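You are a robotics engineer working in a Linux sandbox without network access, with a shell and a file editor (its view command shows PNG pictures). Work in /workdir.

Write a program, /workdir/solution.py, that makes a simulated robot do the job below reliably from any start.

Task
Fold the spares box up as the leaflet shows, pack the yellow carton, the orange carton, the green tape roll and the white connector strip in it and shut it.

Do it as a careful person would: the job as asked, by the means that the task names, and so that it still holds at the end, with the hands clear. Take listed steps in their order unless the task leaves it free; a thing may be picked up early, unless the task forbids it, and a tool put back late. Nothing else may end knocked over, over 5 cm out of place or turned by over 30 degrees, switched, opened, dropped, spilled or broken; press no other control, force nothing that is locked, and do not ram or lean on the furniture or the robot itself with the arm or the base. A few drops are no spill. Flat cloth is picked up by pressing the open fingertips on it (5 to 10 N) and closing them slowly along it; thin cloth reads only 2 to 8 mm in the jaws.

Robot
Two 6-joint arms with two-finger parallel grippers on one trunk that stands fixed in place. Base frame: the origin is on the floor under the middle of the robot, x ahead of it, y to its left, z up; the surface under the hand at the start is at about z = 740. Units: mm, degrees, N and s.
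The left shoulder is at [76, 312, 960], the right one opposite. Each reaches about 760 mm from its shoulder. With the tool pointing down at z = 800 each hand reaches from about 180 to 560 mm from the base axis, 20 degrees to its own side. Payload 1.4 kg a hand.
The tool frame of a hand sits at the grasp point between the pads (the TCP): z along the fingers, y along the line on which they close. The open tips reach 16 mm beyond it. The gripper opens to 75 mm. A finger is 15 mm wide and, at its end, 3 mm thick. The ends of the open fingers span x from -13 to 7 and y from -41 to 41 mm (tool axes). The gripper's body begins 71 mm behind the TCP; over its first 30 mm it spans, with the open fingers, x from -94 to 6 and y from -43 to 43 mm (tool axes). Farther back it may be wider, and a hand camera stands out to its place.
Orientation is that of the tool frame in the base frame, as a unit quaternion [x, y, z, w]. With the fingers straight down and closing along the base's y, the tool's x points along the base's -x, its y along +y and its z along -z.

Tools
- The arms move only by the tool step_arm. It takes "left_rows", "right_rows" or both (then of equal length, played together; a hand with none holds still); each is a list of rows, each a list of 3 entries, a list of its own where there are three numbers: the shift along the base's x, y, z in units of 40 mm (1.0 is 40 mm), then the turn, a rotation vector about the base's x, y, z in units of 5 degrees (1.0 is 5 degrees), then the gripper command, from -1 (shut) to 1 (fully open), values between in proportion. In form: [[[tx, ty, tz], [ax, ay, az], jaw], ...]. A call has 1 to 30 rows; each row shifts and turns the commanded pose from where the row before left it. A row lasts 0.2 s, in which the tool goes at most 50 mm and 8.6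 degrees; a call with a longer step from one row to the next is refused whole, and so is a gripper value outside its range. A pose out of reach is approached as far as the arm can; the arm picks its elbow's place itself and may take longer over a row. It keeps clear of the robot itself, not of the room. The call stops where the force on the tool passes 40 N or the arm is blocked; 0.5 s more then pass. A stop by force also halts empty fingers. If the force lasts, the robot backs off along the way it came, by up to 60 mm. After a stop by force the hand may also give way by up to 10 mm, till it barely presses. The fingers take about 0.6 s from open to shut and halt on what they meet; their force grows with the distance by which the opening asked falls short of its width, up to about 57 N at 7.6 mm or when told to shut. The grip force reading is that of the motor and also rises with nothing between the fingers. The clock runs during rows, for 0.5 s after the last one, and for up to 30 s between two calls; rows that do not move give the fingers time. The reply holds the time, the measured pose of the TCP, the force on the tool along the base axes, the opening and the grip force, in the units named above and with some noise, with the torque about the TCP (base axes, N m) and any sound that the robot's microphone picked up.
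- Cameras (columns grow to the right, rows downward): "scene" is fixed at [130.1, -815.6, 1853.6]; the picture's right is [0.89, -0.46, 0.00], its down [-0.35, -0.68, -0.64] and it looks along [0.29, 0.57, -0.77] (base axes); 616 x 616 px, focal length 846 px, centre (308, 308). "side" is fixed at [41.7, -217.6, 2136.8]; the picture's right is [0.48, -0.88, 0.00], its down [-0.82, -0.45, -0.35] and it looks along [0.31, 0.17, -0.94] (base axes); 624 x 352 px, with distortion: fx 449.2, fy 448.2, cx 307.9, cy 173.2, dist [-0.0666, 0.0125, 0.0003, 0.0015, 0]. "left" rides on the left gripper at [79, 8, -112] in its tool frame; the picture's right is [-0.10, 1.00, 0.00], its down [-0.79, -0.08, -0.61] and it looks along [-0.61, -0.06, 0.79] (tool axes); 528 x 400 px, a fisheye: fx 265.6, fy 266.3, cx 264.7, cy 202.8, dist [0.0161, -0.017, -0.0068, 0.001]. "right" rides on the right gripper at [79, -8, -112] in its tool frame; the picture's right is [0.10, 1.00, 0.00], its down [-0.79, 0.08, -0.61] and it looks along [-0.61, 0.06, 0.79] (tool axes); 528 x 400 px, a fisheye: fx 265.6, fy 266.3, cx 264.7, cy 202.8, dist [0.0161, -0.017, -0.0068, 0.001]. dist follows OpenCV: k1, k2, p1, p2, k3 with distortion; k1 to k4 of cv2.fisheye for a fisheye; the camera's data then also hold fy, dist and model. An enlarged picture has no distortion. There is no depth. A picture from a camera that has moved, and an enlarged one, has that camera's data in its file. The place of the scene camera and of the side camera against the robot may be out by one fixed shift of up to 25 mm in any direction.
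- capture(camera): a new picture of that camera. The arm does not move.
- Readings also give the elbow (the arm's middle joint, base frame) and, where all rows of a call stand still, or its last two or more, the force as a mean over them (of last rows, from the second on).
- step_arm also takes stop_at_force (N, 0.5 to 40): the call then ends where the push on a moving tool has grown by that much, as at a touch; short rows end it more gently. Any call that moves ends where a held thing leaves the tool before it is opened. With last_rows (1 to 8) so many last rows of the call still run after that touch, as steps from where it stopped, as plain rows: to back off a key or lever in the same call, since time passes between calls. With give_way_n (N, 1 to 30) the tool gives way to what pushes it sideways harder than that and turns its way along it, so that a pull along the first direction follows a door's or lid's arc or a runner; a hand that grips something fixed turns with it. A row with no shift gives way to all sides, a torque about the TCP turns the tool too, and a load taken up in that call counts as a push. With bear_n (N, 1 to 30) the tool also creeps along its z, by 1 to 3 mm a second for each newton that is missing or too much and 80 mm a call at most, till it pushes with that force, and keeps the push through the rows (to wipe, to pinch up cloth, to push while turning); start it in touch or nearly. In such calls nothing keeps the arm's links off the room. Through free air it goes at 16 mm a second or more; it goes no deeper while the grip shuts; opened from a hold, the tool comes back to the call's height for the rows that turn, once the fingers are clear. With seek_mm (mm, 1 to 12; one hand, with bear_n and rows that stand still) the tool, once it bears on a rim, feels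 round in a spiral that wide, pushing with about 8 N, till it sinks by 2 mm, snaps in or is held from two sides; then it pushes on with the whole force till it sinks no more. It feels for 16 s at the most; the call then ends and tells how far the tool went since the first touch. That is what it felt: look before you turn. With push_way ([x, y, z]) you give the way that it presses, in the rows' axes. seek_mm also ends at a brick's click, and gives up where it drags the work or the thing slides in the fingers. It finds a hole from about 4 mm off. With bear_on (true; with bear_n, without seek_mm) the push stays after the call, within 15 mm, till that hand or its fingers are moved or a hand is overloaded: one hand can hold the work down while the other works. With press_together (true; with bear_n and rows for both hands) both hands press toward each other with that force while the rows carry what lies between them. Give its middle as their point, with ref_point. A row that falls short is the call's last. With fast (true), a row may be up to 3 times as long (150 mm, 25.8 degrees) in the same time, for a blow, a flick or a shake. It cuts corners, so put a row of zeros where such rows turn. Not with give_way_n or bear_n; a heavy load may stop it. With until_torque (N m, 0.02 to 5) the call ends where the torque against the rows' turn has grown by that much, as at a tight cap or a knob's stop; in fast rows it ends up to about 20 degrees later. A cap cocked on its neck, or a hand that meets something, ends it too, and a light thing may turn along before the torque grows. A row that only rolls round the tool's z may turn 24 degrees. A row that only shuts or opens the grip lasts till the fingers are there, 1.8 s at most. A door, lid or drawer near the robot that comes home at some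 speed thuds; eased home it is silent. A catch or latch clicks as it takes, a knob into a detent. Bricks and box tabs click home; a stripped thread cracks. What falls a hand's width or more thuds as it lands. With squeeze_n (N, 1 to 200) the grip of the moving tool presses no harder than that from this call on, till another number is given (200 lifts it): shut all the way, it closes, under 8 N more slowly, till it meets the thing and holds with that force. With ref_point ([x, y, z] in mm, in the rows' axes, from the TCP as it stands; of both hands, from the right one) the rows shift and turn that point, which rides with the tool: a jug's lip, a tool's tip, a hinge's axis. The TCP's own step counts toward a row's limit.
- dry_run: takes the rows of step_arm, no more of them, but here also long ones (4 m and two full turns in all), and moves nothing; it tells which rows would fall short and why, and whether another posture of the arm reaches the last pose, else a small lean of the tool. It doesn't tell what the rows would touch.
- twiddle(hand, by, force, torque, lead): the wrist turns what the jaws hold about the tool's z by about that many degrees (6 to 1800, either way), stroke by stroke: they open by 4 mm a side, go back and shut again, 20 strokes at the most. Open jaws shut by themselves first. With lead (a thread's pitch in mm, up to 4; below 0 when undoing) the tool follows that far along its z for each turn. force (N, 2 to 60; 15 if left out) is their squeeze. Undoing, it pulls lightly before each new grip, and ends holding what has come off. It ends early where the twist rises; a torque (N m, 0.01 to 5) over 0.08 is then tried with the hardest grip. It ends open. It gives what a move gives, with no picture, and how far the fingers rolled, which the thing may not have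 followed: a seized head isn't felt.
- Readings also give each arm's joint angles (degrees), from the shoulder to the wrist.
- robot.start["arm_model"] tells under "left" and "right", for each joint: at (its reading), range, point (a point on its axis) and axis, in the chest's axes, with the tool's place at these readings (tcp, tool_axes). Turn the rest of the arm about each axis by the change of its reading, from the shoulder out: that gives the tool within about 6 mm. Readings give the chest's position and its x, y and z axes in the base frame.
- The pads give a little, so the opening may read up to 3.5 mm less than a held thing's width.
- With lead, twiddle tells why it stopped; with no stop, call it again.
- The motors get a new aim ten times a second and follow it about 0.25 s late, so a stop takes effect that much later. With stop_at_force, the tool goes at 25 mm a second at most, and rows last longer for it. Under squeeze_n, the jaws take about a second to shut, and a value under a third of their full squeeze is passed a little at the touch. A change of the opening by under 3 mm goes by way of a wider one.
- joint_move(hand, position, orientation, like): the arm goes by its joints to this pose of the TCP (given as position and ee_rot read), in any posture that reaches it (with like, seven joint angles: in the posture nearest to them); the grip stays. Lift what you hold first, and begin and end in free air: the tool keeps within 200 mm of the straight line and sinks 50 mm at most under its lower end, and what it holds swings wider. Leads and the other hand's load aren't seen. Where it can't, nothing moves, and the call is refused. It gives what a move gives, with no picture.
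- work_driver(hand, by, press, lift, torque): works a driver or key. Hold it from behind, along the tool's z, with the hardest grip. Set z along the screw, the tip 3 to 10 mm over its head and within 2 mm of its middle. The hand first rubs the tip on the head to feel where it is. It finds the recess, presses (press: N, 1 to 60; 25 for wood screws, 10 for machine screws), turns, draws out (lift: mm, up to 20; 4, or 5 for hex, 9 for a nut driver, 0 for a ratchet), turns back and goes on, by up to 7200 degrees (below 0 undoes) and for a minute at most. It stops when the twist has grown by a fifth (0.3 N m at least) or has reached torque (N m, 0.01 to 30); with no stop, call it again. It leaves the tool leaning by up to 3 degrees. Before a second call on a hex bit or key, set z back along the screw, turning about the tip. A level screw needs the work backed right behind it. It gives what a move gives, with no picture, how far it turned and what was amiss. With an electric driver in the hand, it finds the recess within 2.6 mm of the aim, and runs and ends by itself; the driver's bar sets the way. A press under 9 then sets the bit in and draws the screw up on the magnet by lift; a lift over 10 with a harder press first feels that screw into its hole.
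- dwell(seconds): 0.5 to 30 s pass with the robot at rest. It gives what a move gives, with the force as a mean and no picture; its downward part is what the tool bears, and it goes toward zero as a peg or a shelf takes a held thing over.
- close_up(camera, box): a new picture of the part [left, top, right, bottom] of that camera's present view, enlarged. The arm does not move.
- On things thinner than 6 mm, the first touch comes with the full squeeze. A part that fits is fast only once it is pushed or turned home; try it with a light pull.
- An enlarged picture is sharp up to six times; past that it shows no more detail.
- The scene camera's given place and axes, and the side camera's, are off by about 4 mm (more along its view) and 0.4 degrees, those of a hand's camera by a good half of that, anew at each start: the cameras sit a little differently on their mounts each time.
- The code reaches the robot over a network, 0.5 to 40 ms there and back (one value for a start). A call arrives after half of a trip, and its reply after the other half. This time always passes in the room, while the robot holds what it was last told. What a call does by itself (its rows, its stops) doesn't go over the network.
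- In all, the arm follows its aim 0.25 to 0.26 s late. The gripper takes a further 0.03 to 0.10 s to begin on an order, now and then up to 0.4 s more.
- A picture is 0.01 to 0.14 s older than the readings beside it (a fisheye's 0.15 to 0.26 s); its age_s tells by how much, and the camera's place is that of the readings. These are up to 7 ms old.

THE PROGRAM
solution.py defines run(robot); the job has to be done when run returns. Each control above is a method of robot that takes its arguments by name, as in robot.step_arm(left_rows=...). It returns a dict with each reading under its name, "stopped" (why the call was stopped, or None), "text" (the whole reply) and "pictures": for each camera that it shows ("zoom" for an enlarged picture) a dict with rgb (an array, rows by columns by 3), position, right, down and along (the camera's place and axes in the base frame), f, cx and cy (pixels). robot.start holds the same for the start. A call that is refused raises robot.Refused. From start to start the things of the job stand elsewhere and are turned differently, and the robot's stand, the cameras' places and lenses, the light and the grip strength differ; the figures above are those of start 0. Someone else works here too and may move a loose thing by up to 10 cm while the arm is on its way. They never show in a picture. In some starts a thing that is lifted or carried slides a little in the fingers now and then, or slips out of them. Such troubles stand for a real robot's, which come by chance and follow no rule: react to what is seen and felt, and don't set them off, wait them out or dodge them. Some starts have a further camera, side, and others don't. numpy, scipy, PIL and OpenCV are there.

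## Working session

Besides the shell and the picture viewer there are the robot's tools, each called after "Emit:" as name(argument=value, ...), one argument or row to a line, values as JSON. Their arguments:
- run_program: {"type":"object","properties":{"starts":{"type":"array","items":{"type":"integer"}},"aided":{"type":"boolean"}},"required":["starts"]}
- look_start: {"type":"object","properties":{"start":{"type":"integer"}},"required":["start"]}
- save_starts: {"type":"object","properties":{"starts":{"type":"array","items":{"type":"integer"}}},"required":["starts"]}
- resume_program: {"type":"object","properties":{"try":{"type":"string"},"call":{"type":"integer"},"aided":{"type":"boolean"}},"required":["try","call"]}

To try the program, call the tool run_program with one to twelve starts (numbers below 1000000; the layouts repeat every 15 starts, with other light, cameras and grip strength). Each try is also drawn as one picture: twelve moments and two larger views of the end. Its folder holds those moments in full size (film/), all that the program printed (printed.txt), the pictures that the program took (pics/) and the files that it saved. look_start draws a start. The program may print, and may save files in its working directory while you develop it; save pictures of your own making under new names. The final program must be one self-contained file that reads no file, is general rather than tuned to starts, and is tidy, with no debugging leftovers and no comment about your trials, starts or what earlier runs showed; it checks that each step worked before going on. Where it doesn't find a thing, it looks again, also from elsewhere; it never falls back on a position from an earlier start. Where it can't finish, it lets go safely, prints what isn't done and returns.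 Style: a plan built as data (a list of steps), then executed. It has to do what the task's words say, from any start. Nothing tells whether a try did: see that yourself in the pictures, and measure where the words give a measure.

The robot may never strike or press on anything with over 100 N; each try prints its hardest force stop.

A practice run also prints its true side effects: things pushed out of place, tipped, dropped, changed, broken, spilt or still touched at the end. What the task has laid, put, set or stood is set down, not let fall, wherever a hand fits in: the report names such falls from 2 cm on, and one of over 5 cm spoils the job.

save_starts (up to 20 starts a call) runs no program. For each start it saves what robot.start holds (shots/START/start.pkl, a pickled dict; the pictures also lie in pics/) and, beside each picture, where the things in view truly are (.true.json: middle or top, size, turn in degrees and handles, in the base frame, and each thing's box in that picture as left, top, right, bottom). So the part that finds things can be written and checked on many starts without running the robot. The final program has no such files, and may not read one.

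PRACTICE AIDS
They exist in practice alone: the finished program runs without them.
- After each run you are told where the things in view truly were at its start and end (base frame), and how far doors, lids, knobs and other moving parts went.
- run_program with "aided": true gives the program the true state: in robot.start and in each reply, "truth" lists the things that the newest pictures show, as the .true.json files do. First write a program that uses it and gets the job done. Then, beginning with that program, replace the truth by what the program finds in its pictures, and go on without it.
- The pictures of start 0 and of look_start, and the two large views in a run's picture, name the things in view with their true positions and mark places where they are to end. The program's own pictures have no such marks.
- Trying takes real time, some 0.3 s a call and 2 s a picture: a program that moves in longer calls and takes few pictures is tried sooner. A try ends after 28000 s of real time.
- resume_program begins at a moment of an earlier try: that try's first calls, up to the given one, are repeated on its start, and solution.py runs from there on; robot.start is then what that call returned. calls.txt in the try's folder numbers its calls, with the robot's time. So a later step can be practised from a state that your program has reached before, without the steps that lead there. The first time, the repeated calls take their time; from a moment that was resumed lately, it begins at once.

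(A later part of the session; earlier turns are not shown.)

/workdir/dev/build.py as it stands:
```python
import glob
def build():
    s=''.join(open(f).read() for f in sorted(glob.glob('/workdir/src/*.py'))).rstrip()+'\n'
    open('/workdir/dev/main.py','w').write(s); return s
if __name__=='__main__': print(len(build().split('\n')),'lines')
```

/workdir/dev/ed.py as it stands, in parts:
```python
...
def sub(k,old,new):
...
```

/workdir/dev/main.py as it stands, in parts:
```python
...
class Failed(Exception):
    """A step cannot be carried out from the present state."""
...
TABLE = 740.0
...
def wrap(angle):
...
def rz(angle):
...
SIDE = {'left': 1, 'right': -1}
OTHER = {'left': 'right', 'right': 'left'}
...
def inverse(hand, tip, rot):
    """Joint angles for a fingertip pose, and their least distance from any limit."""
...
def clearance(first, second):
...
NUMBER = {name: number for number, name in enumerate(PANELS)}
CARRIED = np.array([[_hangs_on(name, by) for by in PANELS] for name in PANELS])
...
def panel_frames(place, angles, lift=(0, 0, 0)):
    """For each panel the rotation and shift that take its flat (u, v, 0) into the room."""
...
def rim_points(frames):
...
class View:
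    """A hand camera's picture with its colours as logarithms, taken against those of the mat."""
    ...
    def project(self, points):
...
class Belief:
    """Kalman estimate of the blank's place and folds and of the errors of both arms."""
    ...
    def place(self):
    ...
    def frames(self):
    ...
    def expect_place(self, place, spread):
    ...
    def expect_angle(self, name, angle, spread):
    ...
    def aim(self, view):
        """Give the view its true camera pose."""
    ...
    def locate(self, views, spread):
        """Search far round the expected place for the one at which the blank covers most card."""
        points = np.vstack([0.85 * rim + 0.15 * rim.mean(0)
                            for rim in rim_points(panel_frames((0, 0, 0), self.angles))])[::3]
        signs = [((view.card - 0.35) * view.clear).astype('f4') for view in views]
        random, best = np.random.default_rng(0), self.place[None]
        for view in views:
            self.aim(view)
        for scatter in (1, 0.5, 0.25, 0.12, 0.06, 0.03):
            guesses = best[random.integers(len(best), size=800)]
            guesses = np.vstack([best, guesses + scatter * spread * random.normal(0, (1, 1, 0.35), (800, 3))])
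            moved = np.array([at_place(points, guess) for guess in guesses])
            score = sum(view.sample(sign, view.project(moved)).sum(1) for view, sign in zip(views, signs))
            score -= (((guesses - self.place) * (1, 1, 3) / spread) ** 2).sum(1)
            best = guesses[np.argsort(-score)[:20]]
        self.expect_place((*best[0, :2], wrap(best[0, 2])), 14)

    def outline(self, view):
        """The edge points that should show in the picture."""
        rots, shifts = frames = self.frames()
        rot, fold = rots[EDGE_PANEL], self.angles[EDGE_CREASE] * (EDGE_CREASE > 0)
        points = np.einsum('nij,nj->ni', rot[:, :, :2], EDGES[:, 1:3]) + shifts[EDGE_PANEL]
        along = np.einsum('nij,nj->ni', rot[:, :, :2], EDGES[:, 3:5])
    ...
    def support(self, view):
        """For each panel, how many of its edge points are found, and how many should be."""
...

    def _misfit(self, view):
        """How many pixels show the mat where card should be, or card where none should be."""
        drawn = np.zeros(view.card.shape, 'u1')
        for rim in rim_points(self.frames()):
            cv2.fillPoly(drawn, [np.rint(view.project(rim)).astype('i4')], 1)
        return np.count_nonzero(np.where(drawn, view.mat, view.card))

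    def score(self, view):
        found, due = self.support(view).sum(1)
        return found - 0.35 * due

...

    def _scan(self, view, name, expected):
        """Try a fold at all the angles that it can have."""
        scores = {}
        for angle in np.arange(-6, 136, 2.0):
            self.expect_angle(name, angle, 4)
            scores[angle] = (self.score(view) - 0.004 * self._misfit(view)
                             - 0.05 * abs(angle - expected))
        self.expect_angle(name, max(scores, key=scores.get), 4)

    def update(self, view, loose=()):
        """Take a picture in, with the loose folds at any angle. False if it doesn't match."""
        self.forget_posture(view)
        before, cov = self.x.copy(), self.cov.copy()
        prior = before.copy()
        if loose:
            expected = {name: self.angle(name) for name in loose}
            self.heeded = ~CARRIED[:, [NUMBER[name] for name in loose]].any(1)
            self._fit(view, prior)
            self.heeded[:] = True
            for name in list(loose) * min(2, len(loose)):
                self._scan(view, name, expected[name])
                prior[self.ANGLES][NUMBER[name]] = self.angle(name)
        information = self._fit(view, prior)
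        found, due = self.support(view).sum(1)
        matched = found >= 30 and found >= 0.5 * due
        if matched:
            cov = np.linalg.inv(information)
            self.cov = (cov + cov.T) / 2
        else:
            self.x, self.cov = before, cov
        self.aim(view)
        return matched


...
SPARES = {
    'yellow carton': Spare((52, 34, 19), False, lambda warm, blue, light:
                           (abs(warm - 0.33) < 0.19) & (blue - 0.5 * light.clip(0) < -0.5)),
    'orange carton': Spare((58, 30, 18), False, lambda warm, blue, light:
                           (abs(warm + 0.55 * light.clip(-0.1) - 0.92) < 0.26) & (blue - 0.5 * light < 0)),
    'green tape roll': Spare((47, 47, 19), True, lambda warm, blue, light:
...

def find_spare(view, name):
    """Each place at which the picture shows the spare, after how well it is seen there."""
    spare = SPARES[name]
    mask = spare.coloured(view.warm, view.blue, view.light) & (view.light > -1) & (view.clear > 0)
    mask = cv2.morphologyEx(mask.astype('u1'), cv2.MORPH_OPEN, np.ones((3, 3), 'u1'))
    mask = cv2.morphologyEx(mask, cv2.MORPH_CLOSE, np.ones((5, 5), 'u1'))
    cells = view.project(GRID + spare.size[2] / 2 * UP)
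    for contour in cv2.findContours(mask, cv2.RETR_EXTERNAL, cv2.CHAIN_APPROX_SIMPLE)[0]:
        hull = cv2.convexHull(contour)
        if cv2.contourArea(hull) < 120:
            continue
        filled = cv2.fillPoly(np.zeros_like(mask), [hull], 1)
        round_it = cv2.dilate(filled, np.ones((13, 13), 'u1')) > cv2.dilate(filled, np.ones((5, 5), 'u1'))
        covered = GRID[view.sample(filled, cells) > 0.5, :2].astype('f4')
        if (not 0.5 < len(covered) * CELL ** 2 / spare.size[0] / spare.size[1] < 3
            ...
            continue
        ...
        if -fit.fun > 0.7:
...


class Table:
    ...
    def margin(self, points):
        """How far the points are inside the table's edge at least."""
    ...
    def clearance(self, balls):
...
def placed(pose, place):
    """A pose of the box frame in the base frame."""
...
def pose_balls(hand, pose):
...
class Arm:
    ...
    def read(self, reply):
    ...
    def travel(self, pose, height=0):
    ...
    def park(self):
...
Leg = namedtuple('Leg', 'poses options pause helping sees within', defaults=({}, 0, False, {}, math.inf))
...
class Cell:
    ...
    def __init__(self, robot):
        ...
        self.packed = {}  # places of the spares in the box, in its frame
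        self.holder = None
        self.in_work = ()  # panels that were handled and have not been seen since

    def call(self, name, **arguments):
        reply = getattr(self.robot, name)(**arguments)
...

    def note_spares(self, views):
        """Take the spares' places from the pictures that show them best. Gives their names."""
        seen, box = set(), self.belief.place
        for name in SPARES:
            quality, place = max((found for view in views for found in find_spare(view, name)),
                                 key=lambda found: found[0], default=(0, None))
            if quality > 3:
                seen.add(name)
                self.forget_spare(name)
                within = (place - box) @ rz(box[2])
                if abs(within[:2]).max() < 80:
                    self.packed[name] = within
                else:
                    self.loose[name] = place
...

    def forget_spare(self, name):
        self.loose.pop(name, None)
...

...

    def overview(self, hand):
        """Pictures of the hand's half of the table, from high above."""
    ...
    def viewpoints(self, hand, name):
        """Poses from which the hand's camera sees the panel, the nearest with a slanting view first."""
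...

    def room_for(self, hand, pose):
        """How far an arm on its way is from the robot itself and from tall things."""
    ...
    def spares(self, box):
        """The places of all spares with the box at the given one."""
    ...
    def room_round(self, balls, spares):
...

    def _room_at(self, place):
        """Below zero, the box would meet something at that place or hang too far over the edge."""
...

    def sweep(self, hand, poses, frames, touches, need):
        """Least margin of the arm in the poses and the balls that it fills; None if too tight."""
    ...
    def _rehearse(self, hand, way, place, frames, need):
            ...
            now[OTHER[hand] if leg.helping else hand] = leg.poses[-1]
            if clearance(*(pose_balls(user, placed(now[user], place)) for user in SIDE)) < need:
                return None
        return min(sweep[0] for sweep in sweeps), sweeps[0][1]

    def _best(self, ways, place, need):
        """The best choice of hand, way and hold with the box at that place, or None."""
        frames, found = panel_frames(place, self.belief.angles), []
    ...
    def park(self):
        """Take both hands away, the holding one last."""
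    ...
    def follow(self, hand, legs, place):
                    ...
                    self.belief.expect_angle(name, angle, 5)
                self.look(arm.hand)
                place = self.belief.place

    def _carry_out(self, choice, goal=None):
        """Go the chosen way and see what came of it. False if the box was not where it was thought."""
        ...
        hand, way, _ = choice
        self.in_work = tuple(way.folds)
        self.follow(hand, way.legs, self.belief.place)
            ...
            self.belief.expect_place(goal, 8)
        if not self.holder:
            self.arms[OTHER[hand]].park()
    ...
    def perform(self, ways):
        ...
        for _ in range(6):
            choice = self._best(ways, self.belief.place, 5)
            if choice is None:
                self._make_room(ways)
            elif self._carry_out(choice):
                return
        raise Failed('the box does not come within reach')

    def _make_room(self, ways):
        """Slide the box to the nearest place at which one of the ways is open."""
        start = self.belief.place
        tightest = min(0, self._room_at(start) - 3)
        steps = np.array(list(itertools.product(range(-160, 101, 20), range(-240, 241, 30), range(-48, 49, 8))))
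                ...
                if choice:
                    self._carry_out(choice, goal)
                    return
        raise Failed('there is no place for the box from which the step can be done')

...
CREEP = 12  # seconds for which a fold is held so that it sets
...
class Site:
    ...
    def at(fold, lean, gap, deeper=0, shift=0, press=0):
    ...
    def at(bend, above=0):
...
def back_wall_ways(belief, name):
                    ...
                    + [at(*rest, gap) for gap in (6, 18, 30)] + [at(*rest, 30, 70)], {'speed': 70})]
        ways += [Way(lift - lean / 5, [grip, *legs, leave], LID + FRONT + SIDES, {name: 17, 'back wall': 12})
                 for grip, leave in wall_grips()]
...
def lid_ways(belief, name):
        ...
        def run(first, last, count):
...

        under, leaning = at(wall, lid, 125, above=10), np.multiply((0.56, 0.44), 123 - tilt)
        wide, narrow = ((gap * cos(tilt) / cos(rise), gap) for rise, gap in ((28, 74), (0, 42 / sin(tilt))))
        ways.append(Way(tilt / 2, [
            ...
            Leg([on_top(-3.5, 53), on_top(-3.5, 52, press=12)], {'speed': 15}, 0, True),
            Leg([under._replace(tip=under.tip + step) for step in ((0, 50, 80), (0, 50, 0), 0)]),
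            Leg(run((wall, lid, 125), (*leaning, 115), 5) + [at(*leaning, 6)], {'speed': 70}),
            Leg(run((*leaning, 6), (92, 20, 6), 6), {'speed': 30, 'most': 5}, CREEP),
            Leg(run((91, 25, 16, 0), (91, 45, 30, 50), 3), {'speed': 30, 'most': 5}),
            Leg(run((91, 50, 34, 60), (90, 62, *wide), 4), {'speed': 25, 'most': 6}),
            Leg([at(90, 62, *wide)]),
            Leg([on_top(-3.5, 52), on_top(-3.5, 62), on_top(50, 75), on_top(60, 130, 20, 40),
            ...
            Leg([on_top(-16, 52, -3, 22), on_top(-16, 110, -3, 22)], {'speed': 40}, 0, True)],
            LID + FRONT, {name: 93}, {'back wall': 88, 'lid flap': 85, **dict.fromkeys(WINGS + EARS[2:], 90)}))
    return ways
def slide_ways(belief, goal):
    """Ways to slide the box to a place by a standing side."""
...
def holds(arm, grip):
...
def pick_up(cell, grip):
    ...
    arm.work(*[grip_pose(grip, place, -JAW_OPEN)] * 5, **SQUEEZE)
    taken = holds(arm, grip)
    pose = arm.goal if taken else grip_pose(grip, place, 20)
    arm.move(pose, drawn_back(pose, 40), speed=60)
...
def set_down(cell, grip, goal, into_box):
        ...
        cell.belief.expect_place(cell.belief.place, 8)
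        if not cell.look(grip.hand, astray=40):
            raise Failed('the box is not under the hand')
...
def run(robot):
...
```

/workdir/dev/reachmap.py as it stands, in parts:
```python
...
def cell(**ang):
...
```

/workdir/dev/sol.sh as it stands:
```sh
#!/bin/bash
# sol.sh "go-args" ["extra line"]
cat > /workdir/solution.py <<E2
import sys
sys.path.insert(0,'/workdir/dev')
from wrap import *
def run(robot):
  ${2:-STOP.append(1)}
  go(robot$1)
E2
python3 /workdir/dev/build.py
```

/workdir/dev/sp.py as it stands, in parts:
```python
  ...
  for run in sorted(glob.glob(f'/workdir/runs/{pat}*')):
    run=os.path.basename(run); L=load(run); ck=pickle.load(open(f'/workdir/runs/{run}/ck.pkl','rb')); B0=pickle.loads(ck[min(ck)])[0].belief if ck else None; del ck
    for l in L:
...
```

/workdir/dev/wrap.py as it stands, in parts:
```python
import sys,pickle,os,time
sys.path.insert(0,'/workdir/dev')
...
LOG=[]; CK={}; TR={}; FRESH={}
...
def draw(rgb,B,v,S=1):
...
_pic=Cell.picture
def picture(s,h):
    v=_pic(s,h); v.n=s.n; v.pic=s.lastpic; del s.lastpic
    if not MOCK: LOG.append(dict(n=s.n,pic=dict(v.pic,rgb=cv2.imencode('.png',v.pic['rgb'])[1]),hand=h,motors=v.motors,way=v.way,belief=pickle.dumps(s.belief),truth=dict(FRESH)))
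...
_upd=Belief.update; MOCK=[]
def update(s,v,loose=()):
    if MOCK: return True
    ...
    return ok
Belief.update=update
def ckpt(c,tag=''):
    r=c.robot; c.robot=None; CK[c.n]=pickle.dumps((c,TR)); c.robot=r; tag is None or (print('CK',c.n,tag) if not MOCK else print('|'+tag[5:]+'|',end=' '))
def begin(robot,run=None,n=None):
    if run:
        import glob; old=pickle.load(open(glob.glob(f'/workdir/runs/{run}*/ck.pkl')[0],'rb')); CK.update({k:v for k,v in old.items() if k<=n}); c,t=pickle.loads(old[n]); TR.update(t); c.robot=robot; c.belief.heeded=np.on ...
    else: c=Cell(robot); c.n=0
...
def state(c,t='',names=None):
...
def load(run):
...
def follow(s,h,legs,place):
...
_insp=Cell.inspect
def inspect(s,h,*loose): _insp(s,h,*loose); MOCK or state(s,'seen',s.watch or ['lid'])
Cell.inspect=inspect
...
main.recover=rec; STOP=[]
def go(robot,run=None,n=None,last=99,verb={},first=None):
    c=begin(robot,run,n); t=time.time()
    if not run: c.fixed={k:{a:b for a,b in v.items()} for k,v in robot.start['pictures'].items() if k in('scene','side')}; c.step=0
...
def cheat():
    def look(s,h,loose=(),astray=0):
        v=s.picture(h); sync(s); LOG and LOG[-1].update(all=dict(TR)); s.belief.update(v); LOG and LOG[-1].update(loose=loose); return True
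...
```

View /workdir/dev/a.png

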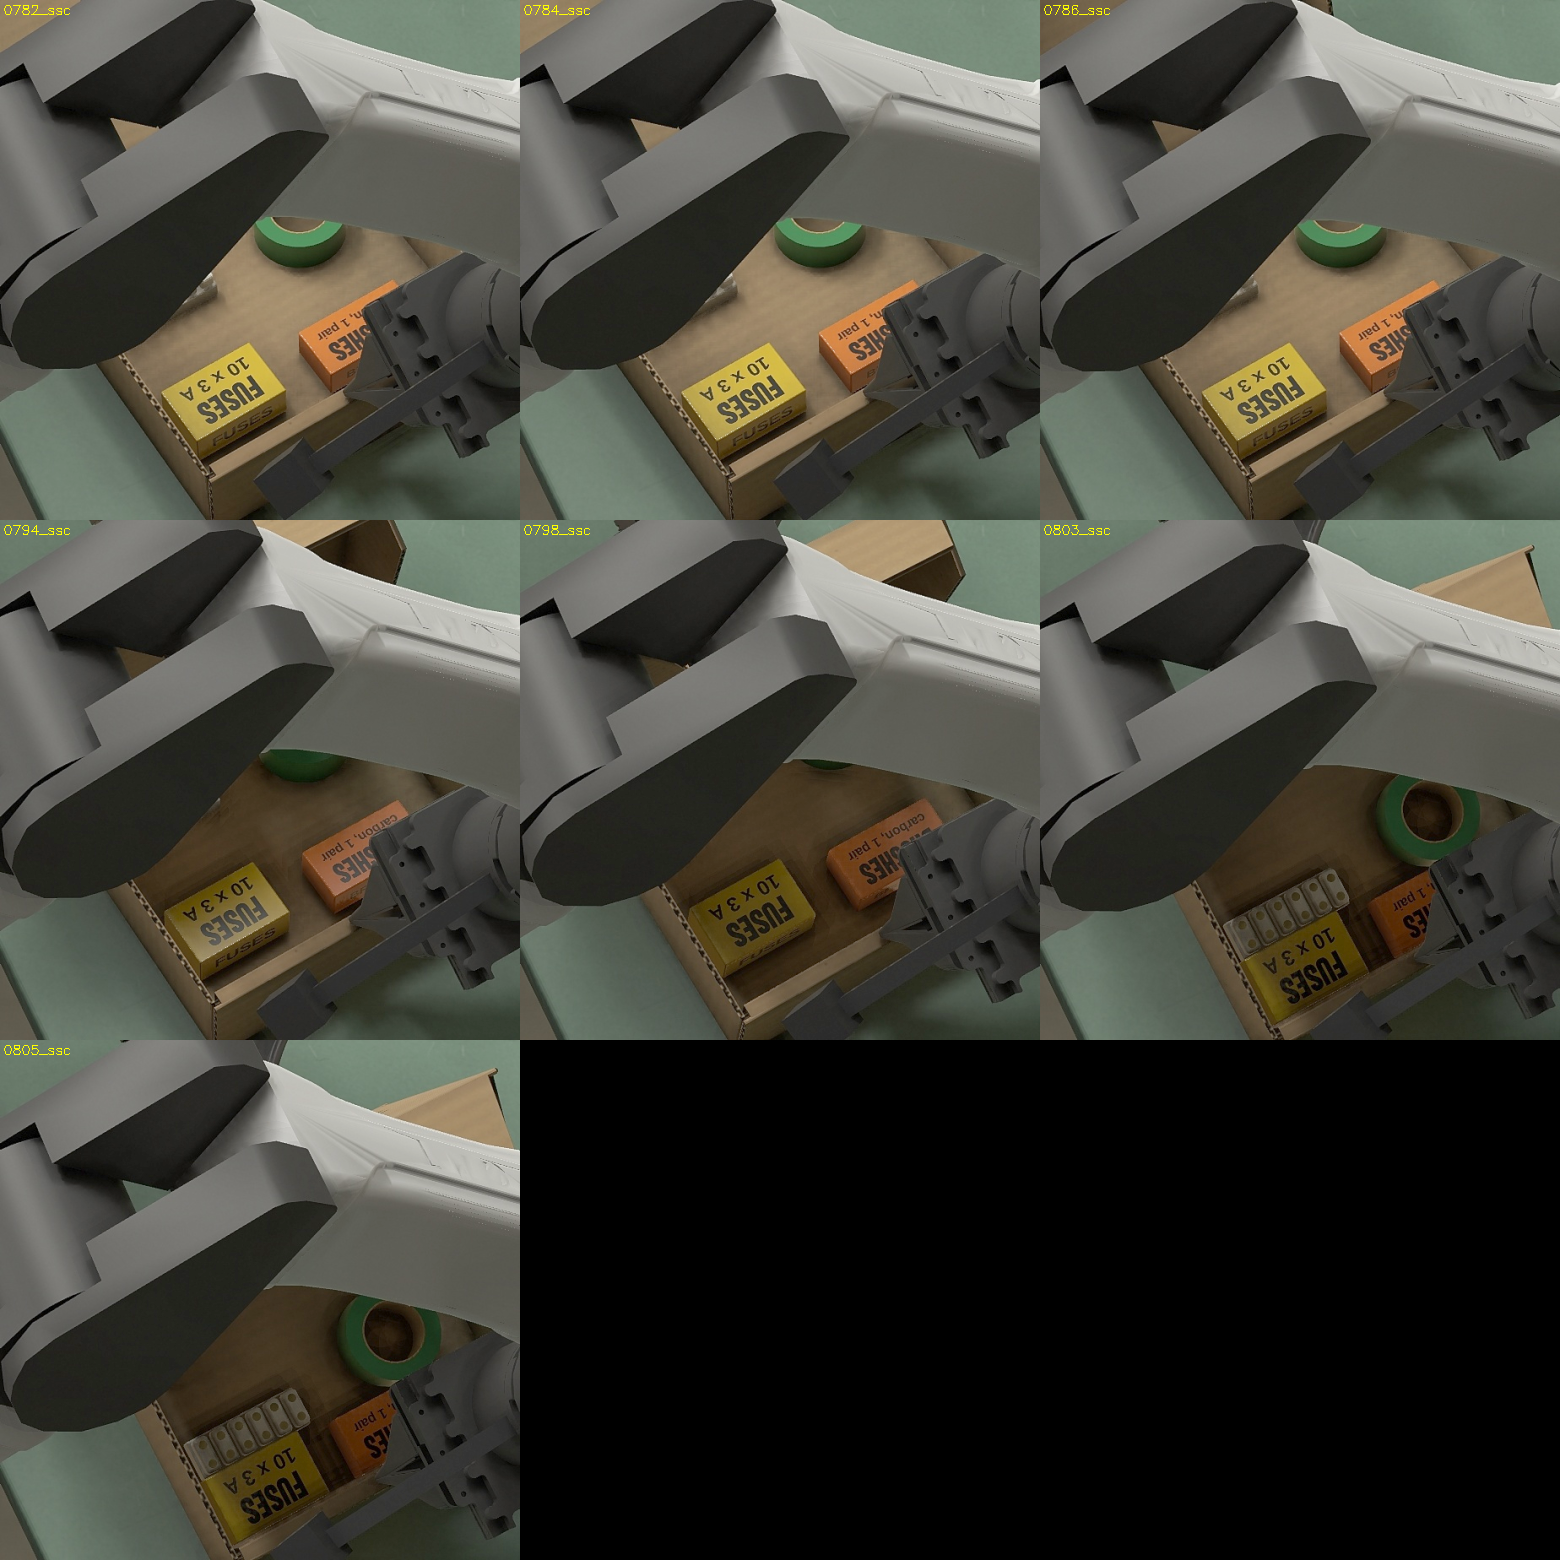

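```bash
cd /workdir/dev; cp -r ../src /tmp/src_bak4; python3 - <<'EOF'
from ed import *
def cut(f,a,b,new):
    import glob; p=glob.glob(f'/workdir/src/{f}*')[0]; s=open(p).read(); i=s.index(a); j=s.index(b,i); open(p,'w').write(s[:i]+new+s[j:])
open('ed.py','a').write('''
def cut(f,a,b,new):
    import glob; p=glob.glob(f'/workdir/src/{f}*')[0]; s=open(p).read(); i=s.index(a); j=s.index(b,i) if b else len(s); open(p,'w').write(s[:i]+new+s[j:])
''')
cut('40','    def _misfit','    def score','''    def agreement(self, view):
        """The score less the pixels that show the mat where card should be, or card where none should be."""
        score, drawn = self.score(view), np.zeros(view.card.shape, 'u1')
        for rim in rim_points(self.frames()):
            cv2.fillPoly(drawn, [np.rint(view.project(rim)).astype('i4')], 1)
        return score - 0.004 * np.count_nonzero(np.where(drawn, view.mat, view.card))

''')
cut('40','    def _scan','    def update','''    def _scan(self, view, expected, step):
        """Try the folds at all the angles that they can have."""
        def merit(angles):
            for name, angle in zip(expected, angles):
                self.expect_angle(name, angle, 4)
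            return self.agreement(view) - 0.05 * sum(abs(self.angle(name) - expected[name]) for name in expected)

        merit(max([expected.values(), *itertools.product(range(-6, 136, step), repeat=len(expected))], key=merit))

''')
sub('40',"""            for name in list(loose) * min(2, len(loose)):
                self._scan(view, name, expected[name])
""","""            if len(loose) > 1:
                self._scan(view, expected, 10)
            for name in loose:
                self._scan(view, {name: expected[name]}, 2)
""")
sub('40',"""        self.aim(view)
        return matched
""","""        self.aim(view)
        return matched

    def find_anew(self, view, loose):
        \"\"\"Take a picture in after the box was handled and may have slid away.\"\"\"
        self.expect_place(self.place, 14)
        if self.update(view, loose):
            return True
        self.locate([view], 50)
        return self.update(view, loose)

    def shows(self, view, names):
        found, due = self.support(view) @ CARRIED
        return all(found[NUMBER[name]] >= max(5, 0.45 * due[NUMBER[name]]) for name in names)
""")
cut('60','    def look','    def overview','''    def look(self, hand):
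        """Whether the box is found from where the hand is."""
        view = self.picture(hand)
        matched = self.belief.update(view)
        if matched:
            self.note_spares([view])
        return matched

''')
cut('60','    def inspect','    def room_for','''    def inspect(self, hand):
        """Find the box anew, and the angles of the panels that were handled."""
        name = self.in_work[-1] if self.in_work else 'base'
        for pose in self.viewpoints(hand, name):
            self.arms[hand].travel(pose)
            view = self.picture(hand)
            fits = [belief for belief in copy.deepcopy([self.belief, self.earlier])
                    if belief and belief.find_anew(view, self.in_work)]
            best = max(fits, key=lambda belief: belief.agreement(view) + 4 * (belief is fits[0]), default=None)
            if best and best.shows(view, self.in_work):
                self.belief, self.earlier, self.in_work = best, None, ()
                self.note_spares([view])
                return
        raise Failed(f'the {name} is not to be seen')

    def reassess(self):
        """See how the box stands after a mishap, with the nearer hand first."""
        hand = 'left' if self.belief.place[1] > 0 else 'right'
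        try:
            self.inspect(hand)
        except Failed:
            self.arms[hand].park()
            self.inspect(OTHER[hand])

    # ------------------------------------------------------------ room to move

    def safe_height(self):
        if 'lid' in self.in_work:
            return 245
        return max(np.vstack(rim_points(self.belief.frames()))[:, 2].max() - TABLE, 35) + 40

''')
sub('60',"""        self.in_work = ()  # panels that were handled and have not been seen since
""","""        self.in_work = ()  # panels that were handled and have not been seen since
        self.earlier = None  # the belief from before that, in case the handling came to nothing
""")
cut('60',"        self.in_work = tuple(way.folds)","        if not self.holder:","""        self.in_work, self.earlier = tuple(way.folds), copy.deepcopy(self.belief)
        try:
            self.follow(hand, way.legs, self.belief.place)
        finally:
            for name, angle in {**way.moves, **way.folds}.items():
                spread = np.clip(abs(angle - self.earlier.angle(name)), 4, 10)
                self.belief.expect_angle(name, angle, spread)
                self.earlier.expect_angle(name, self.earlier.angle(name), spread)
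            if goal is not None:
                self.belief.expect_place(goal, 8)
""")
sub('60',"""                self.look(arm.hand)
                place""","""                if not self.look(arm.hand):
                    raise Failed('the box does not stand as it should')
                place""")
sub('75',"cell.look(grip.hand, astray=40)","cell.look(grip.hand)")
sub('70',"""            Leg([under._replace(tip=under.tip + step) for step in ((0, 50, 80), (0, 50, 0), 0)]),
            Leg(run((wall, lid, 125), (*leaning, 115), 5) + [at(*leaning, 6)], {'speed': 70}),
            Leg(run((*leaning, 6), (92, 20, 6), 6), {'speed': 30, 'most': 5}, CREEP),
            Leg(run((91, 25, 16, 0), (91, 45, 30, 50), 3), {'speed': 30, 'most': 5}),
            Leg(run((91, 50, 34, 60), (90, 62, *wide), 4), {'speed': 25, 'most': 6}),
""","""            Leg([under._replace(tip=under.tip + step) for step in ((0, 50, 80), (0, 50, 0), 0)]),
            Leg(lifting + [at(*leaning, 18)], {'speed': 70}),
            Leg(run((*leaning, 18), (92, 28, 18), 6), {'speed': 30, 'most': 5}, CREEP),
            Leg(run((91, 36, 18, 10), (91, 48, 22, 40), 3), {'speed': 30, 'most': 5}, within=14),
            Leg(run((91, 52, 28, 50), (90, 62, *wide), 4), {'speed': 25, 'most': 6}, within=16),
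""")
sub('70',"""        under, leaning = at(wall, lid, 125, above=10), np.multiply((0.56, 0.44), 123 - tilt)
""","""        leaning = np.multiply((0.56, 0.44), 123 - tilt)
        lifting = run((wall, lid, 125), (*leaning, 115), 5) if wall + lid < 108 - tilt else []
        under = at(wall, lid, 125, above=10) if lifting else at(*leaning, 18, above=8)
""")
sub('70',"{name: 93}, {'back wall': 88, 'lid flap': 85,","{'back wall': 88, name: 93}, {'lid flap': 85,")
sub('70',"{name: 17, 'back wall': 12}","{'back wall': 18, name: 8}")
sub('dev/wrap.py',"c.belief.heeded=np.ones(15,bool);","c.belief.heeded=np.ones(15,bool); c.earlier=getattr(c,'earlier',None);")
sub('dev/wrap.py',"Belief.update=update\n","Belief.update=update\n_shows=Belief.shows; _agr=Belief.agreement\nBelief.shows=lambda s,*a:bool(MOCK) or _shows(s,*a)\nBelief.agreement=lambda s,v:0 if MOCK else _agr(s,v)\n")
sub('dev/wrap.py',"def inspect(s,h,*loose): _insp(s,h,*loose); MOCK or state(s,'seen',s.watch or ['lid'])","""def inspect(s,h):
    _insp(s,h)
    if not MOCK: state(s,'seen',getattr(s,'watch',0) or ['lid']); v=LASTV[0]; cv2.imwrite(f'v{v.n:04d}_{h[0]}.jpg',draw(v.pic['rgb'],s.belief,v))""")
sub('dev/wrap.py',"    v=_pic(s,h); v.n=s.n;","    v=LASTV[0]=_pic(s,h); v.n=s.n;")
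sub('dev/wrap.py',"LOG=[];","LASTV=[0]; LOG=[];")
EOF
python3 build.py; python3 - <<'EOF'
from wrap import *
L={l['n']:l for l in load('105_start0')}; ims=[]
for n in (604,630,657):
    l=L[n]; v=View(l['pic'],l['hand'],l['motors'],l['way']); B=pickle.loads(l['belief']); B.aim(v); x,y=v.project(np.array(l['truth']['orange carton']['centre'])).astype(int)
    m=SPARES['orange carton'].coloured(v.warm,v.blue,v.light); y=max(y,60)
    ims+=[l['pic']['rgb'][y-60:y+60,x-60:x+60,::-1],(np.dstack([m,v.mat*.5+v.card*.2,v.light<-1])*255).astype('u1')[y-60:y+60,x-60:x+60]]; print(list(find_spare(v,'orange carton')))
cv2.imwrite('a.png',np.hstack(ims))
EOF
./sol.sh ",'106',770,verb={10:[1],11:[150,'side']}"; python3 mock.py 0 | tail -3
```

```text
1959 lines
[]
[]
[]
1959 lines
L0 [l bw m27] Traceback (most recent call last):
  File "/workdir/dev/mock.py", line 44, in <module>
    c=go(Mock(ST)) if 'p' in a else runpy.run_path('/workdir/solution.py')['run'](Mock(ST)); print('END')
                                    ~~~~~~~~~~~~~~~~~~~~~~~~~~~~~~~~~~~~~~~~~~~~~^^^^^^^^^^
  File "/workdir/solution.py", line 6, in run
    go(robot,'106',770,verb={10:[1],11:[150,'side']})
    ~~^^^^^^^^^^^^^^^^^^^^^^^^^^^^^^^^^^^^^^^^^^^^^^^
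  File "/workdir/dev/wrap.py", line 121, in go
    VERB[:]=verb.get(k,[0]); r=attempt(c,PLAN[k]); c.step=k+1
                               ~~~~~~~^^^^^^^^^^^
  File "/workdir/dev/main.py", line 1944, in attempt
    return step.action(cell, *step.arguments)
           ~~~~~~~~~~~^^^^^^^^^^^^^^^^^^^^^^^
  File "/workdir/dev/main.py", line 1883, in fold
    cell.perform([way for name in due for way in ways_for(cell.belief, name)])
    ~~~~~~~~~~~~^^^^^^^^^^^^^^^^^^^^^^^^^^^^^^^^^^^^^^^^^^^^^^^^^^^^^^^^^^^^^^
  File "/workdir/dev/main.py", line 1324, in perform
    elif self._carry_out(choice):
         ~~~~~~~~~~~~~~~^^^^^^^^
  File "/workdir/dev/wrap.py", line 88, in co
    print('[%s %s m%.0f%s]'%(ch.hand[0],short(next(iter(ch.way.folds))) if goal is None else 'slide %d,%d,%d'%tuple(goal),ch.way.merit,' held' if ch.hold else ''),end=' '); r=_co(s,ch,goal); MOCK or ckpt(s,None); return r
                                                                                                                                                                               ~~~^^^^^^^^^^^
  File "/workdir/dev/main.py", line 1315, in _carry_out
    self.inspect(hand, *way.folds)
    ~~~~~~~~~~~~^^^^^^^^^^^^^^^^^^
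TypeError: inspect() takes 2 positional arguments but 4 were given
```

```bash
cd /workdir/dev; sed -i 's/self.inspect(hand, \*way.folds)/self.inspect(hand)/' ../src/60_cell.py; ./sol.sh ",'106',770,verb={10:[1],11:[150,'side']}"; python3 mock.py 0 2>&1| tail -3
```

```text
1959 lines
L0 [l bw m27] |11 0s| |12 0s| END
```

View /workdir/dev/a.png

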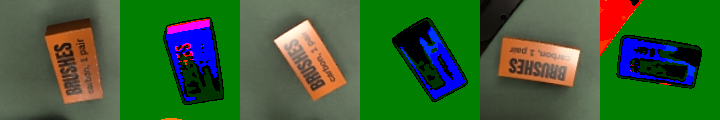

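Emit:
resume_program(
  try="106_start0",
  call=770,
  aided=true,
)

```text
start 0: the program ran to its end; ended at 1967 s after 68 calls; force stops 0; side effects: none; picture: runs/107_start0/film.png
truly, at the start (base frame, mm): spares box middle [489.0, -187.0, 741.0], turned 19.0 degrees; yellow carton middle [335.0, 202.0, 749.0], turned -115.0 degrees; spares box inside top [488.0, -185.0, 743.0], turned 19.0 degrees; orange carton middle [475.0, 176.0, 749.0], turned -90.0 degrees; green tape roll middle [645.0, 43.0, 749.0], turned 128.0 degrees; white connector strip middle [571.0, 167.0, 748.0], turned -160.0 degrees; ring burr middle [355.0, 540.0, 752.0], turned -90.0 degrees; spares box left back ear middle [350.0, -124.0, 741.0], turned to 0.0 degrees (shut 90.0, open 0.0); brass thumb nut middle [355.0, 465.0, 747.0], turned -90.0 degrees; spares box left lid wing middle [325.0, -22.0, 741.0], turned to 0.0 degrees (shut 90.0, open 0.0); coffee grinder middle [495.0, 465.0, 808.0], turned -90.0 degrees; spares box left side middle [384.0, -223.0, 741.0], turned to 0.0 degrees (shut 90.0, open 0.0); rusty burr middle [355.0, 375.0, 755.0], turned -90.0 degrees; spares box back wall middle [454.0, -87.0, 741.0], turned to -0.0 degrees (shut 90.0, open 0.0); spares box lid middle [421.0, 8.0, 741.0], turned to 0.0 degrees (shut 90.0, open 0.0); hopper lid middle [470.0, 625.0, 754.0], turned -90.0 degrees
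truly, at the end (base frame, mm): spares box middle [431.0, -159.0, 741.0], turned 6.0 degrees; spares box inside top [430.0, -157.0, 743.0], turned 6.0 degrees; green tape roll middle [469.0, -111.0, 752.0], turned -145.0 degrees; rusty burr middle [355.0, 375.0, 755.0], turned -90.0 degrees; new burr middle [400.0, 305.0, 755.0], turned -90.0 degrees; spares box wall top middle [439.0, -237.0, 789.0], turned to 90.8 degrees (shut 90.0, open 0.0); brass thumb nut middle [355.0, 465.0, 747.0], turned -90.0 degrees; spares box front wall middle [439.0, -240.0, 766.0], turned to 89.4 degrees (shut 90.0, open 0.0); spares box inner wall middle [438.0, -233.0, 766.0], turned to 88.5 degrees (shut 90.0, open 0.0); spares box lid flap middle [438.0, -229.0, 767.0], turned to 85.9 degrees (shut 90.0, open 0.0); spares box left side middle [344.0, -168.0, 766.0], turned to 89.4 degrees (shut 90.0, open 0.0); spares box left lid wing middle [348.0, -163.0, 769.0], turned to 87.7 degrees (shut 90.0, open 0.0); coffee grinder middle [495.0, 465.0, 808.0], turned -90.0 degrees; spares box lid middle [430.0, -152.0, 788.0], turned to 93.5 degrees (shut 90.0, open 0.0); ring burr middle [355.0, 540.0, 752.0], turned -90.0 degrees; scrap tray middle [540.0, 300.0, 751.0], turned -90.0 degrees
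truly, parts that move: spares box left back ear turns from 90 (shut) to 0 (open) degrees: 0 at the start, 0 to 95.2 on the way, 89.4 at the end; spares box left lid wing turns from 90 (shut) to 0 (open) degrees: 0 at the start, 0 to 87.7 on the way, 87.7 at the end; spares box left side turns from 90 (shut) to 0 (open) degrees: 0 at the start, 0 to 89.4 on the way, 89.4 at the end; spares box back wall turns from 90 (shut) to 0 (open) degrees: -0 at the start, -0 to 90.8 on the way, 87.6 at the end; spares box lid turns from 90 (shut) to 0 (open) degrees: 0 at the start, -0.1 to 93.5 on the way, 93.5 at the end; spares box wall top turns from 90 (shut) to 0 (open) degrees: 90.1 at the start, 90.1 to 90.8 on the way, 90.8 at the end; spares box inner wall turns from 90 (shut) to 0 (open) degrees: 89 at the start, 88.4 to 89.1 on the way, 88.5 at the end; spares box front wall turns from 90 (shut) to 0 (open) degrees: 89.4 at the start, 89.3 to 90.5 on the way, 89.4 at the end
[l bw m27] 834   l g0/43N(-5,-1,-2) l6 lf61 | g0/42N(-5,0,0) l6 lf61 | g0/42N(-3,4,-3) bw43 l16 | g0/42N(1,2,3)F0,-2,1 bw91 l17 | g40/0N(0,4,2)F1,-5,-1 bw91 l25 | g74/0N(3,-4,4)F0,-5,-2 bw91 l54 lf60 | g74/0N(3,-3,4) bw91 l54 lf60 | g40/0N(-3,5,0) bw90 l54 lf60 | g40/0N(0,0,1)F1,3,-1 bw86 l84 lf95 | g52/1N(-1,5,-3) bw87 l87 lf104 | g22/0N(-4,3,-1) bw87 l86 lf91 | g22/0N(-4,1,-1) bw88 l93 lf86 | g52/0N(0,0,-4) bw88 l94 lf86 | g22/0N(-4,1,-2) bw88 l94 lf86
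837 seen 429,-155,6 /431,-159,6 t0 bw=85/88 l=96/94 lf=61/86 [97. 97.]
CK 837 step 11
CK 838 step 12
```

```bash
cd /workdir/dev; python3 - <<'EOF'
from ed import *
cut('45','def find_spare','        hull = cv2.convexHull(contour)','''def _patches(view, name):
    """Outlines of the spare's colour, and of whatever lies on the mat and has much of that colour."""
    small = np.ones((3, 3), 'u1')
    mask = SPARES[name].coloured(view.warm, view.blue, view.light) & (view.light > -1) & (view.clear > 0)
    mask = cv2.morphologyEx(mask.astype('u1'), cv2.MORPH_OPEN, small)
    parts, _ = ndimage.label(ndimage.binary_erosion(~view.mat, small))
    share = np.bincount(parts.ravel(), mask.ravel()) / np.bincount(parts.ravel()).clip(1)
    for image in (cv2.morphologyEx(mask, cv2.MORPH_CLOSE, small, iterations=2), (share > 0.2)[parts].astype('u1')):
        yield from cv2.findContours(image, cv2.RETR_EXTERNAL, cv2.CHAIN_APPROX_SIMPLE)[0]


def find_spare(view, name):
    """Each place at which the picture shows the spare, after how well it is seen there."""
    spare = SPARES[name]
    cells = view.project(GRID + spare.size[2] / 2 * UP)
    for contour in _patches(view, name):
''')
import cv2
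im=cv2.imread('/workdir/runs/107_start0/film.png'); print(im.shape)
import glob; print(glob.glob('/workdir/runs/107_start0/film/*'))
EOF
python3 sp.py 084 085 096 105; cp a.png b.png; python3 - <<'EOF'
import cv2,numpy as np
a=[cv2.resize(cv2.imread(f'/workdir/runs/107_start0/{n}'),(480,364)) for n in ('v0834_ssi.jpg','v0837_l.jpg')]
import glob; a.append(cv2.resize(cv2.imread(sorted(glob.glob('/workdir/runs/107_start0/film/*'))[-1]),(480,364)))
cv2.imwrite('/workdir/dev/a.png',np.vstack([np.hstack(a),cv2.imread('/workdir/dev/b.png')]))
EOF
```

```text
(1000, 1280, 3)
['/workdir/runs/107_start0/film/04_1817s.png', '/workdir/runs/107_start0/film/00_1726s.png', '/workdir/runs/107_start0/film/05_1817s.png', '/workdir/runs/107_start0/film/03_1817s.png', '/workdir/runs/107_start0/film/11_1967s.png', '/workdir/runs/107_start0/film/09_1914s.png', '/workdir/runs/107_start0/film/01_1726s.png', '/workdir/runs/107_start0/film/10_1967s.png', '/workdir/runs/107_start0/film/02_1817s.png', '/workdir/runs/107_start0/film/08_1914s.png', '/workdir/runs/107_start0/film/07_1914s.png', '/workdir/runs/107_start0/film/06_1914s.png']Traceback (most recent call last):
  File "/workdir/dev/sp.py", line 17, in <module>
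    for q,p in find_spare(v,n):
               ~~~~~~~~~~^^^^^
  File "/workdir/dev/main.py", line 720, in find_spare
    filled = cv2.fillPoly(np.zeros_like(mask), [hull], 1)
                                        ^^^^
NameError: name 'mask' is not defined
Traceback (most recent call last):
  File "<stdin>", line 4, in <module>
ValueError: all the input array dimensions except for the concatenation axis must match exactly, but along dimension 1, the array at index 0 has size 1440 and the array at index 1 has size 720
```

```bash
cd /workdir/dev; sed -i "s/np.zeros_like(mask), \[hull\]/np.zeros(view.mat.shape, 'u1'), [hull]/" ../src/45_table.py; python3 sp.py 084 085 096 105 && cp a.png b.png && python3 - <<'EOF'
import cv2,numpy as np
a=[cv2.resize(cv2.imread(f'/workdir/runs/107_start0/{n}'),(480,364)) for n in ('v0834_ssi.jpg','v0837_l.jpg')]
import glob; a.append(cv2.resize(cv2.imread(sorted(glob.glob('/workdir/runs/107_start0/film/*'))[-1]),(480,364)))
cv2.imwrite('/workdir/dev/a.png',np.vstack([np.hstack(a),cv2.imread('/workdir/dev/b.png')]))
EOF
```

```text
hits,false,missed [375, 12, 2] [8.2 9.7]
```

View /workdir/dev/a.png

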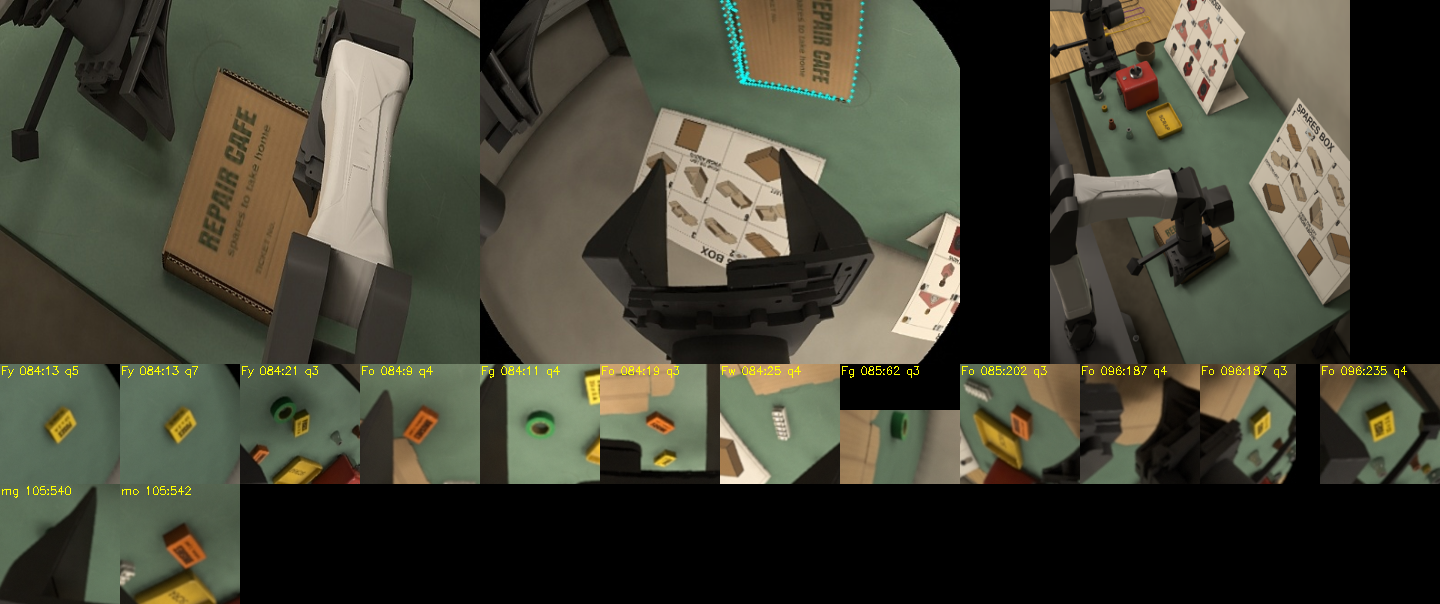

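```bash
cd /workdir/dev; python3 - <<'EOF'
from ed import *
sub('45',"""(abs(warm + 0.55 * light.clip(-0.1) - 0.92) < 0.26) & (blue - 0.5 * light < 0)),""","""(abs(warm + 0.55 * light.clip(-0.1) - 0.92) < 0.26) & (blue < 0.5 * light)
                           & (3 * warm + blue > 0.9)),""")
cut('60','    def note_spares','    def forget_spare','''    def note_spares(self, views):
        """Take the spares' places from the pictures that show them best."""
        box = self.belief.place
        for name in SPARES:
            quality, place = max((found for view in views for found in find_spare(view, name)),
                                 key=lambda found: found[0], default=(0, box))
            within = (place - box) @ rz(box[2])
            inside = abs(within[:2]).max() < 80
            if quality > (5 if name in self.spares(box) else 3) and (name in self.handled or not inside):
                self.forget_spare(name)
                (self.packed if inside else self.loose)[name] = within if inside else place

''')
sub('60',"""        self.holder = None
        self.in_work""","""        self.handled = set()  # the spares that a hand has had
        self.holder = None
        self.in_work""")
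sub('75',"""    taken = holds(arm, grip)
""","""    cell.handled.add(grip.name)
    taken = holds(arm, grip)
""")
sub('60',"""            if clearance(*(pose_balls(user, placed(now[user], place)) for user in SIDE)) < need:
                return None
""","""            if clearance(*(pose_balls(user, placed(now[user], place)) for user in SIDE)) < need:
                return None
        if any(inverse(OTHER[hand] if leg.helping else hand, *placed(pose, place)[:2])[1] < need - 2
               for leg in way.legs for pose in leg.poses[:-1]):
            return None
""")
sub('60',"""            choice = self._best(ways, self.belief.place, 5)
            if choice is None:
                self._make_room(ways)
            elif self._carry_out(choice):
                return
""","""            choice = self._best(ways, self.belief.place, 5)
            if (choice is None or self._overhang(self.belief.frames()) > 12) and self._make_room(ways):
                continue
            if choice is None:
                raise Failed('there is no place for the box from which the step can be done')
            if self._carry_out(choice):
                return
""")
cut('60','    def _room_at','    def sweep','''    def _overhang(self, frames):
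        """By how much the box hangs too far over the table's edge."""
        rims = rim_points(frames)
        return -min(self.table.margin(rims[NUMBER['base']]) + 10, self.table.margin(rims[NUMBER['lid']]) + 60)

    def _room_at(self, place):
        """Below zero, the box would meet something at that place or hang too far over the edge."""
        frames = panel_frames(place, self.belief.angles)
        points = np.pad(np.vstack(rim_points(frames)), ((0, 0), (0, 1)))
        return min(self.room_round(points, self.loose) - 5, -self._overhang(frames))

''')
sub('60',"""                    self._carry_out(choice, goal)
                    return
        raise Failed('there is no place for the box from which the step can be done')""","""                    self._carry_out(choice, goal)
                    return True
        return False""")
sub('60','''        """Slide the box to the nearest place at which one of the ways is open."""
        start = self.belief.place
''','''        """Slide the box to the nearest place at which one of the ways is open. False if there is none."""
        start = self.belief.place
        if not slide_ways(self.belief, start):
            return False
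''')
sub('dev/wrap.py',"def go(robot,run=None,n=None,last=99,verb={},first=None):\n","""def quiet(robot,*a,**k):
    import contextlib,traceback
    with open('trace.txt','w') as f, contextlib.redirect_stdout(f):
        try: go(robot,*a,**{'verb':{i:[1] for i in range(20)},**k})
        except Exception: print('UNDONE crash',traceback.format_exc()[-600:].replace('\\n','|'))
    T=open('trace.txt').read(); print(re.findall(r'CK \\d+ step \\d+',T)[-1:],*re.findall(r'(?:FAILED|UNDONE).*',T),sep='\\n')
def go(robot,run=None,n=None,last=99,verb={},first=None):
""")
sub('dev/wrap.py',"CK[c.n]=pickle.dumps((c,TR))","CK[c.n]=zlib.compress(pickle.dumps((c,TR)),1)")
sub('dev/wrap.py',"c,t=pickle.loads(old[n])","c,t=unck(old[n])")
sub('dev/wrap.py',"def begin(","def unck(b): return pickle.loads(b if b[0]==128 else zlib.decompress(b))\ndef begin(")
sub('dev/wrap.py',"import sys,pickle,os,time","import sys,pickle,os,time,zlib")
EOF
sed -i 's/pickle.loads(ck\[min(ck)\])/unck(ck[min(ck)])/' sp.py
cat > all.sh <<'EOF'
#!/bin/bash
# all.sh ["go-args"] ["extra line"]: quiet run with real recovery
cat > /workdir/solution.py <<E2
import sys
sys.path.insert(0,'/workdir/dev')
from wrap import *
def run(robot):
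  ${2:-pass}
  quiet(robot$1)
E2
python3 /workdir/dev/build.py
EOF
chmod +x all.sh; ./all.sh; cat mock.py
```

```text
1978 lines
import sys,os,json,glob,runpy; sys.path.insert(0,'/workdir/dev')
import build; build.build()
import wrap as W
from wrap import *
W.MOCK.append(1)
class Mock:
    class Refused(Exception): pass
    def __init__(s,st):
        s.start=pickle.load(open(f'/workdir/shots/{st}/start.pkl','rb')); T={}
        for f in glob.glob(f'/workdir/shots/{st}/pics/*.true.json'):
            for t in json.load(open(f))['things']: T[t['name']]=t
        s.start['truth']=list(T.values())
    def step_arm(s,**k):
        r=dict(stopped=None,text='time')
        for h,a in s.cell.arms.items():
            q=inverse(h,a.goal.tip,a.goal.rot)[0]; q=q-s.cell.belief.joint_error(h,forward(h,q),a.way); c=forward(h,q)
            r.update({h+'_joint angles':np.insert(q,2,0),h+'_position':c.tip-c.rot@TIP,h+'_finger_gap':a.goal.gap or s.zero,h+'_force':[0,0,0],h+'_gripper_force':0})
        return r
    zero=50
    def dwell(s,**k): return s.step_arm()
    def capture(s,camera): return dict(s.step_arm(),pictures=s.start['pictures'])
_ns=Cell.note_spares
def survey(c):
    f=f'/tmp/mock/s{ST}.pkl'
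    if not os.path.exists(f):
        run=[r for r in sorted(glob.glob('/workdir/runs/*_start*')) if int(r.split('start')[-1])%15==ST and os.path.basename(r)>'084'][0]
        V=[View(l['pic'],l['hand'],l['motors'],l['way']) for l in load(os.path.basename(run))[:10]]; W.MOCK.clear(); c.belief=find_blank(V); W.MOCK.append(1); _ns(c,V)
        pickle.dump((c.belief,c.loose,Table(V,rim_points(c.belief.frames())+[spare_rim(*s) for s in c.loose.items()])),open(f,'wb'))
    c.park(); c.belief,c.loose,c.table=pickle.load(open(f,'rb')); print(fmt(c.belief.place),end=' ')
PLAN[0]=PLAN[0]._replace(action=survey)
def ns(c,V):
    for n,(p,box) in SIM.items():
        if n not in c.spares(np.zeros(3)): (c.packed if box else c.loose)[n]=p
Cell.note_spares=ns; main.holds=lambda *a:True
_fs=Cell.forget_spare
def fs(c,n):
    if n in c.loose: SIM[n]=(c.loose[n],False)
    _fs(c,n)
Cell.forget_spare=fs
os.makedirs('/tmp/mock',exist_ok=True); os.chdir('/tmp/mock')
if __name__=='__main__':
  for a in sys.argv[1:]:
    ST=int(a.strip('p'))%15; SIM.clear(); print('L%d'%ST,end=' ')
    c=go(Mock(ST)) if 'p' in a else runpy.run_path('/workdir/solution.py')['run'](Mock(ST)); print('END')
    if c: c.robot=None; pickle.dump(c,open(f'/tmp/mock/end{ST}.pkl','wb'))
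```

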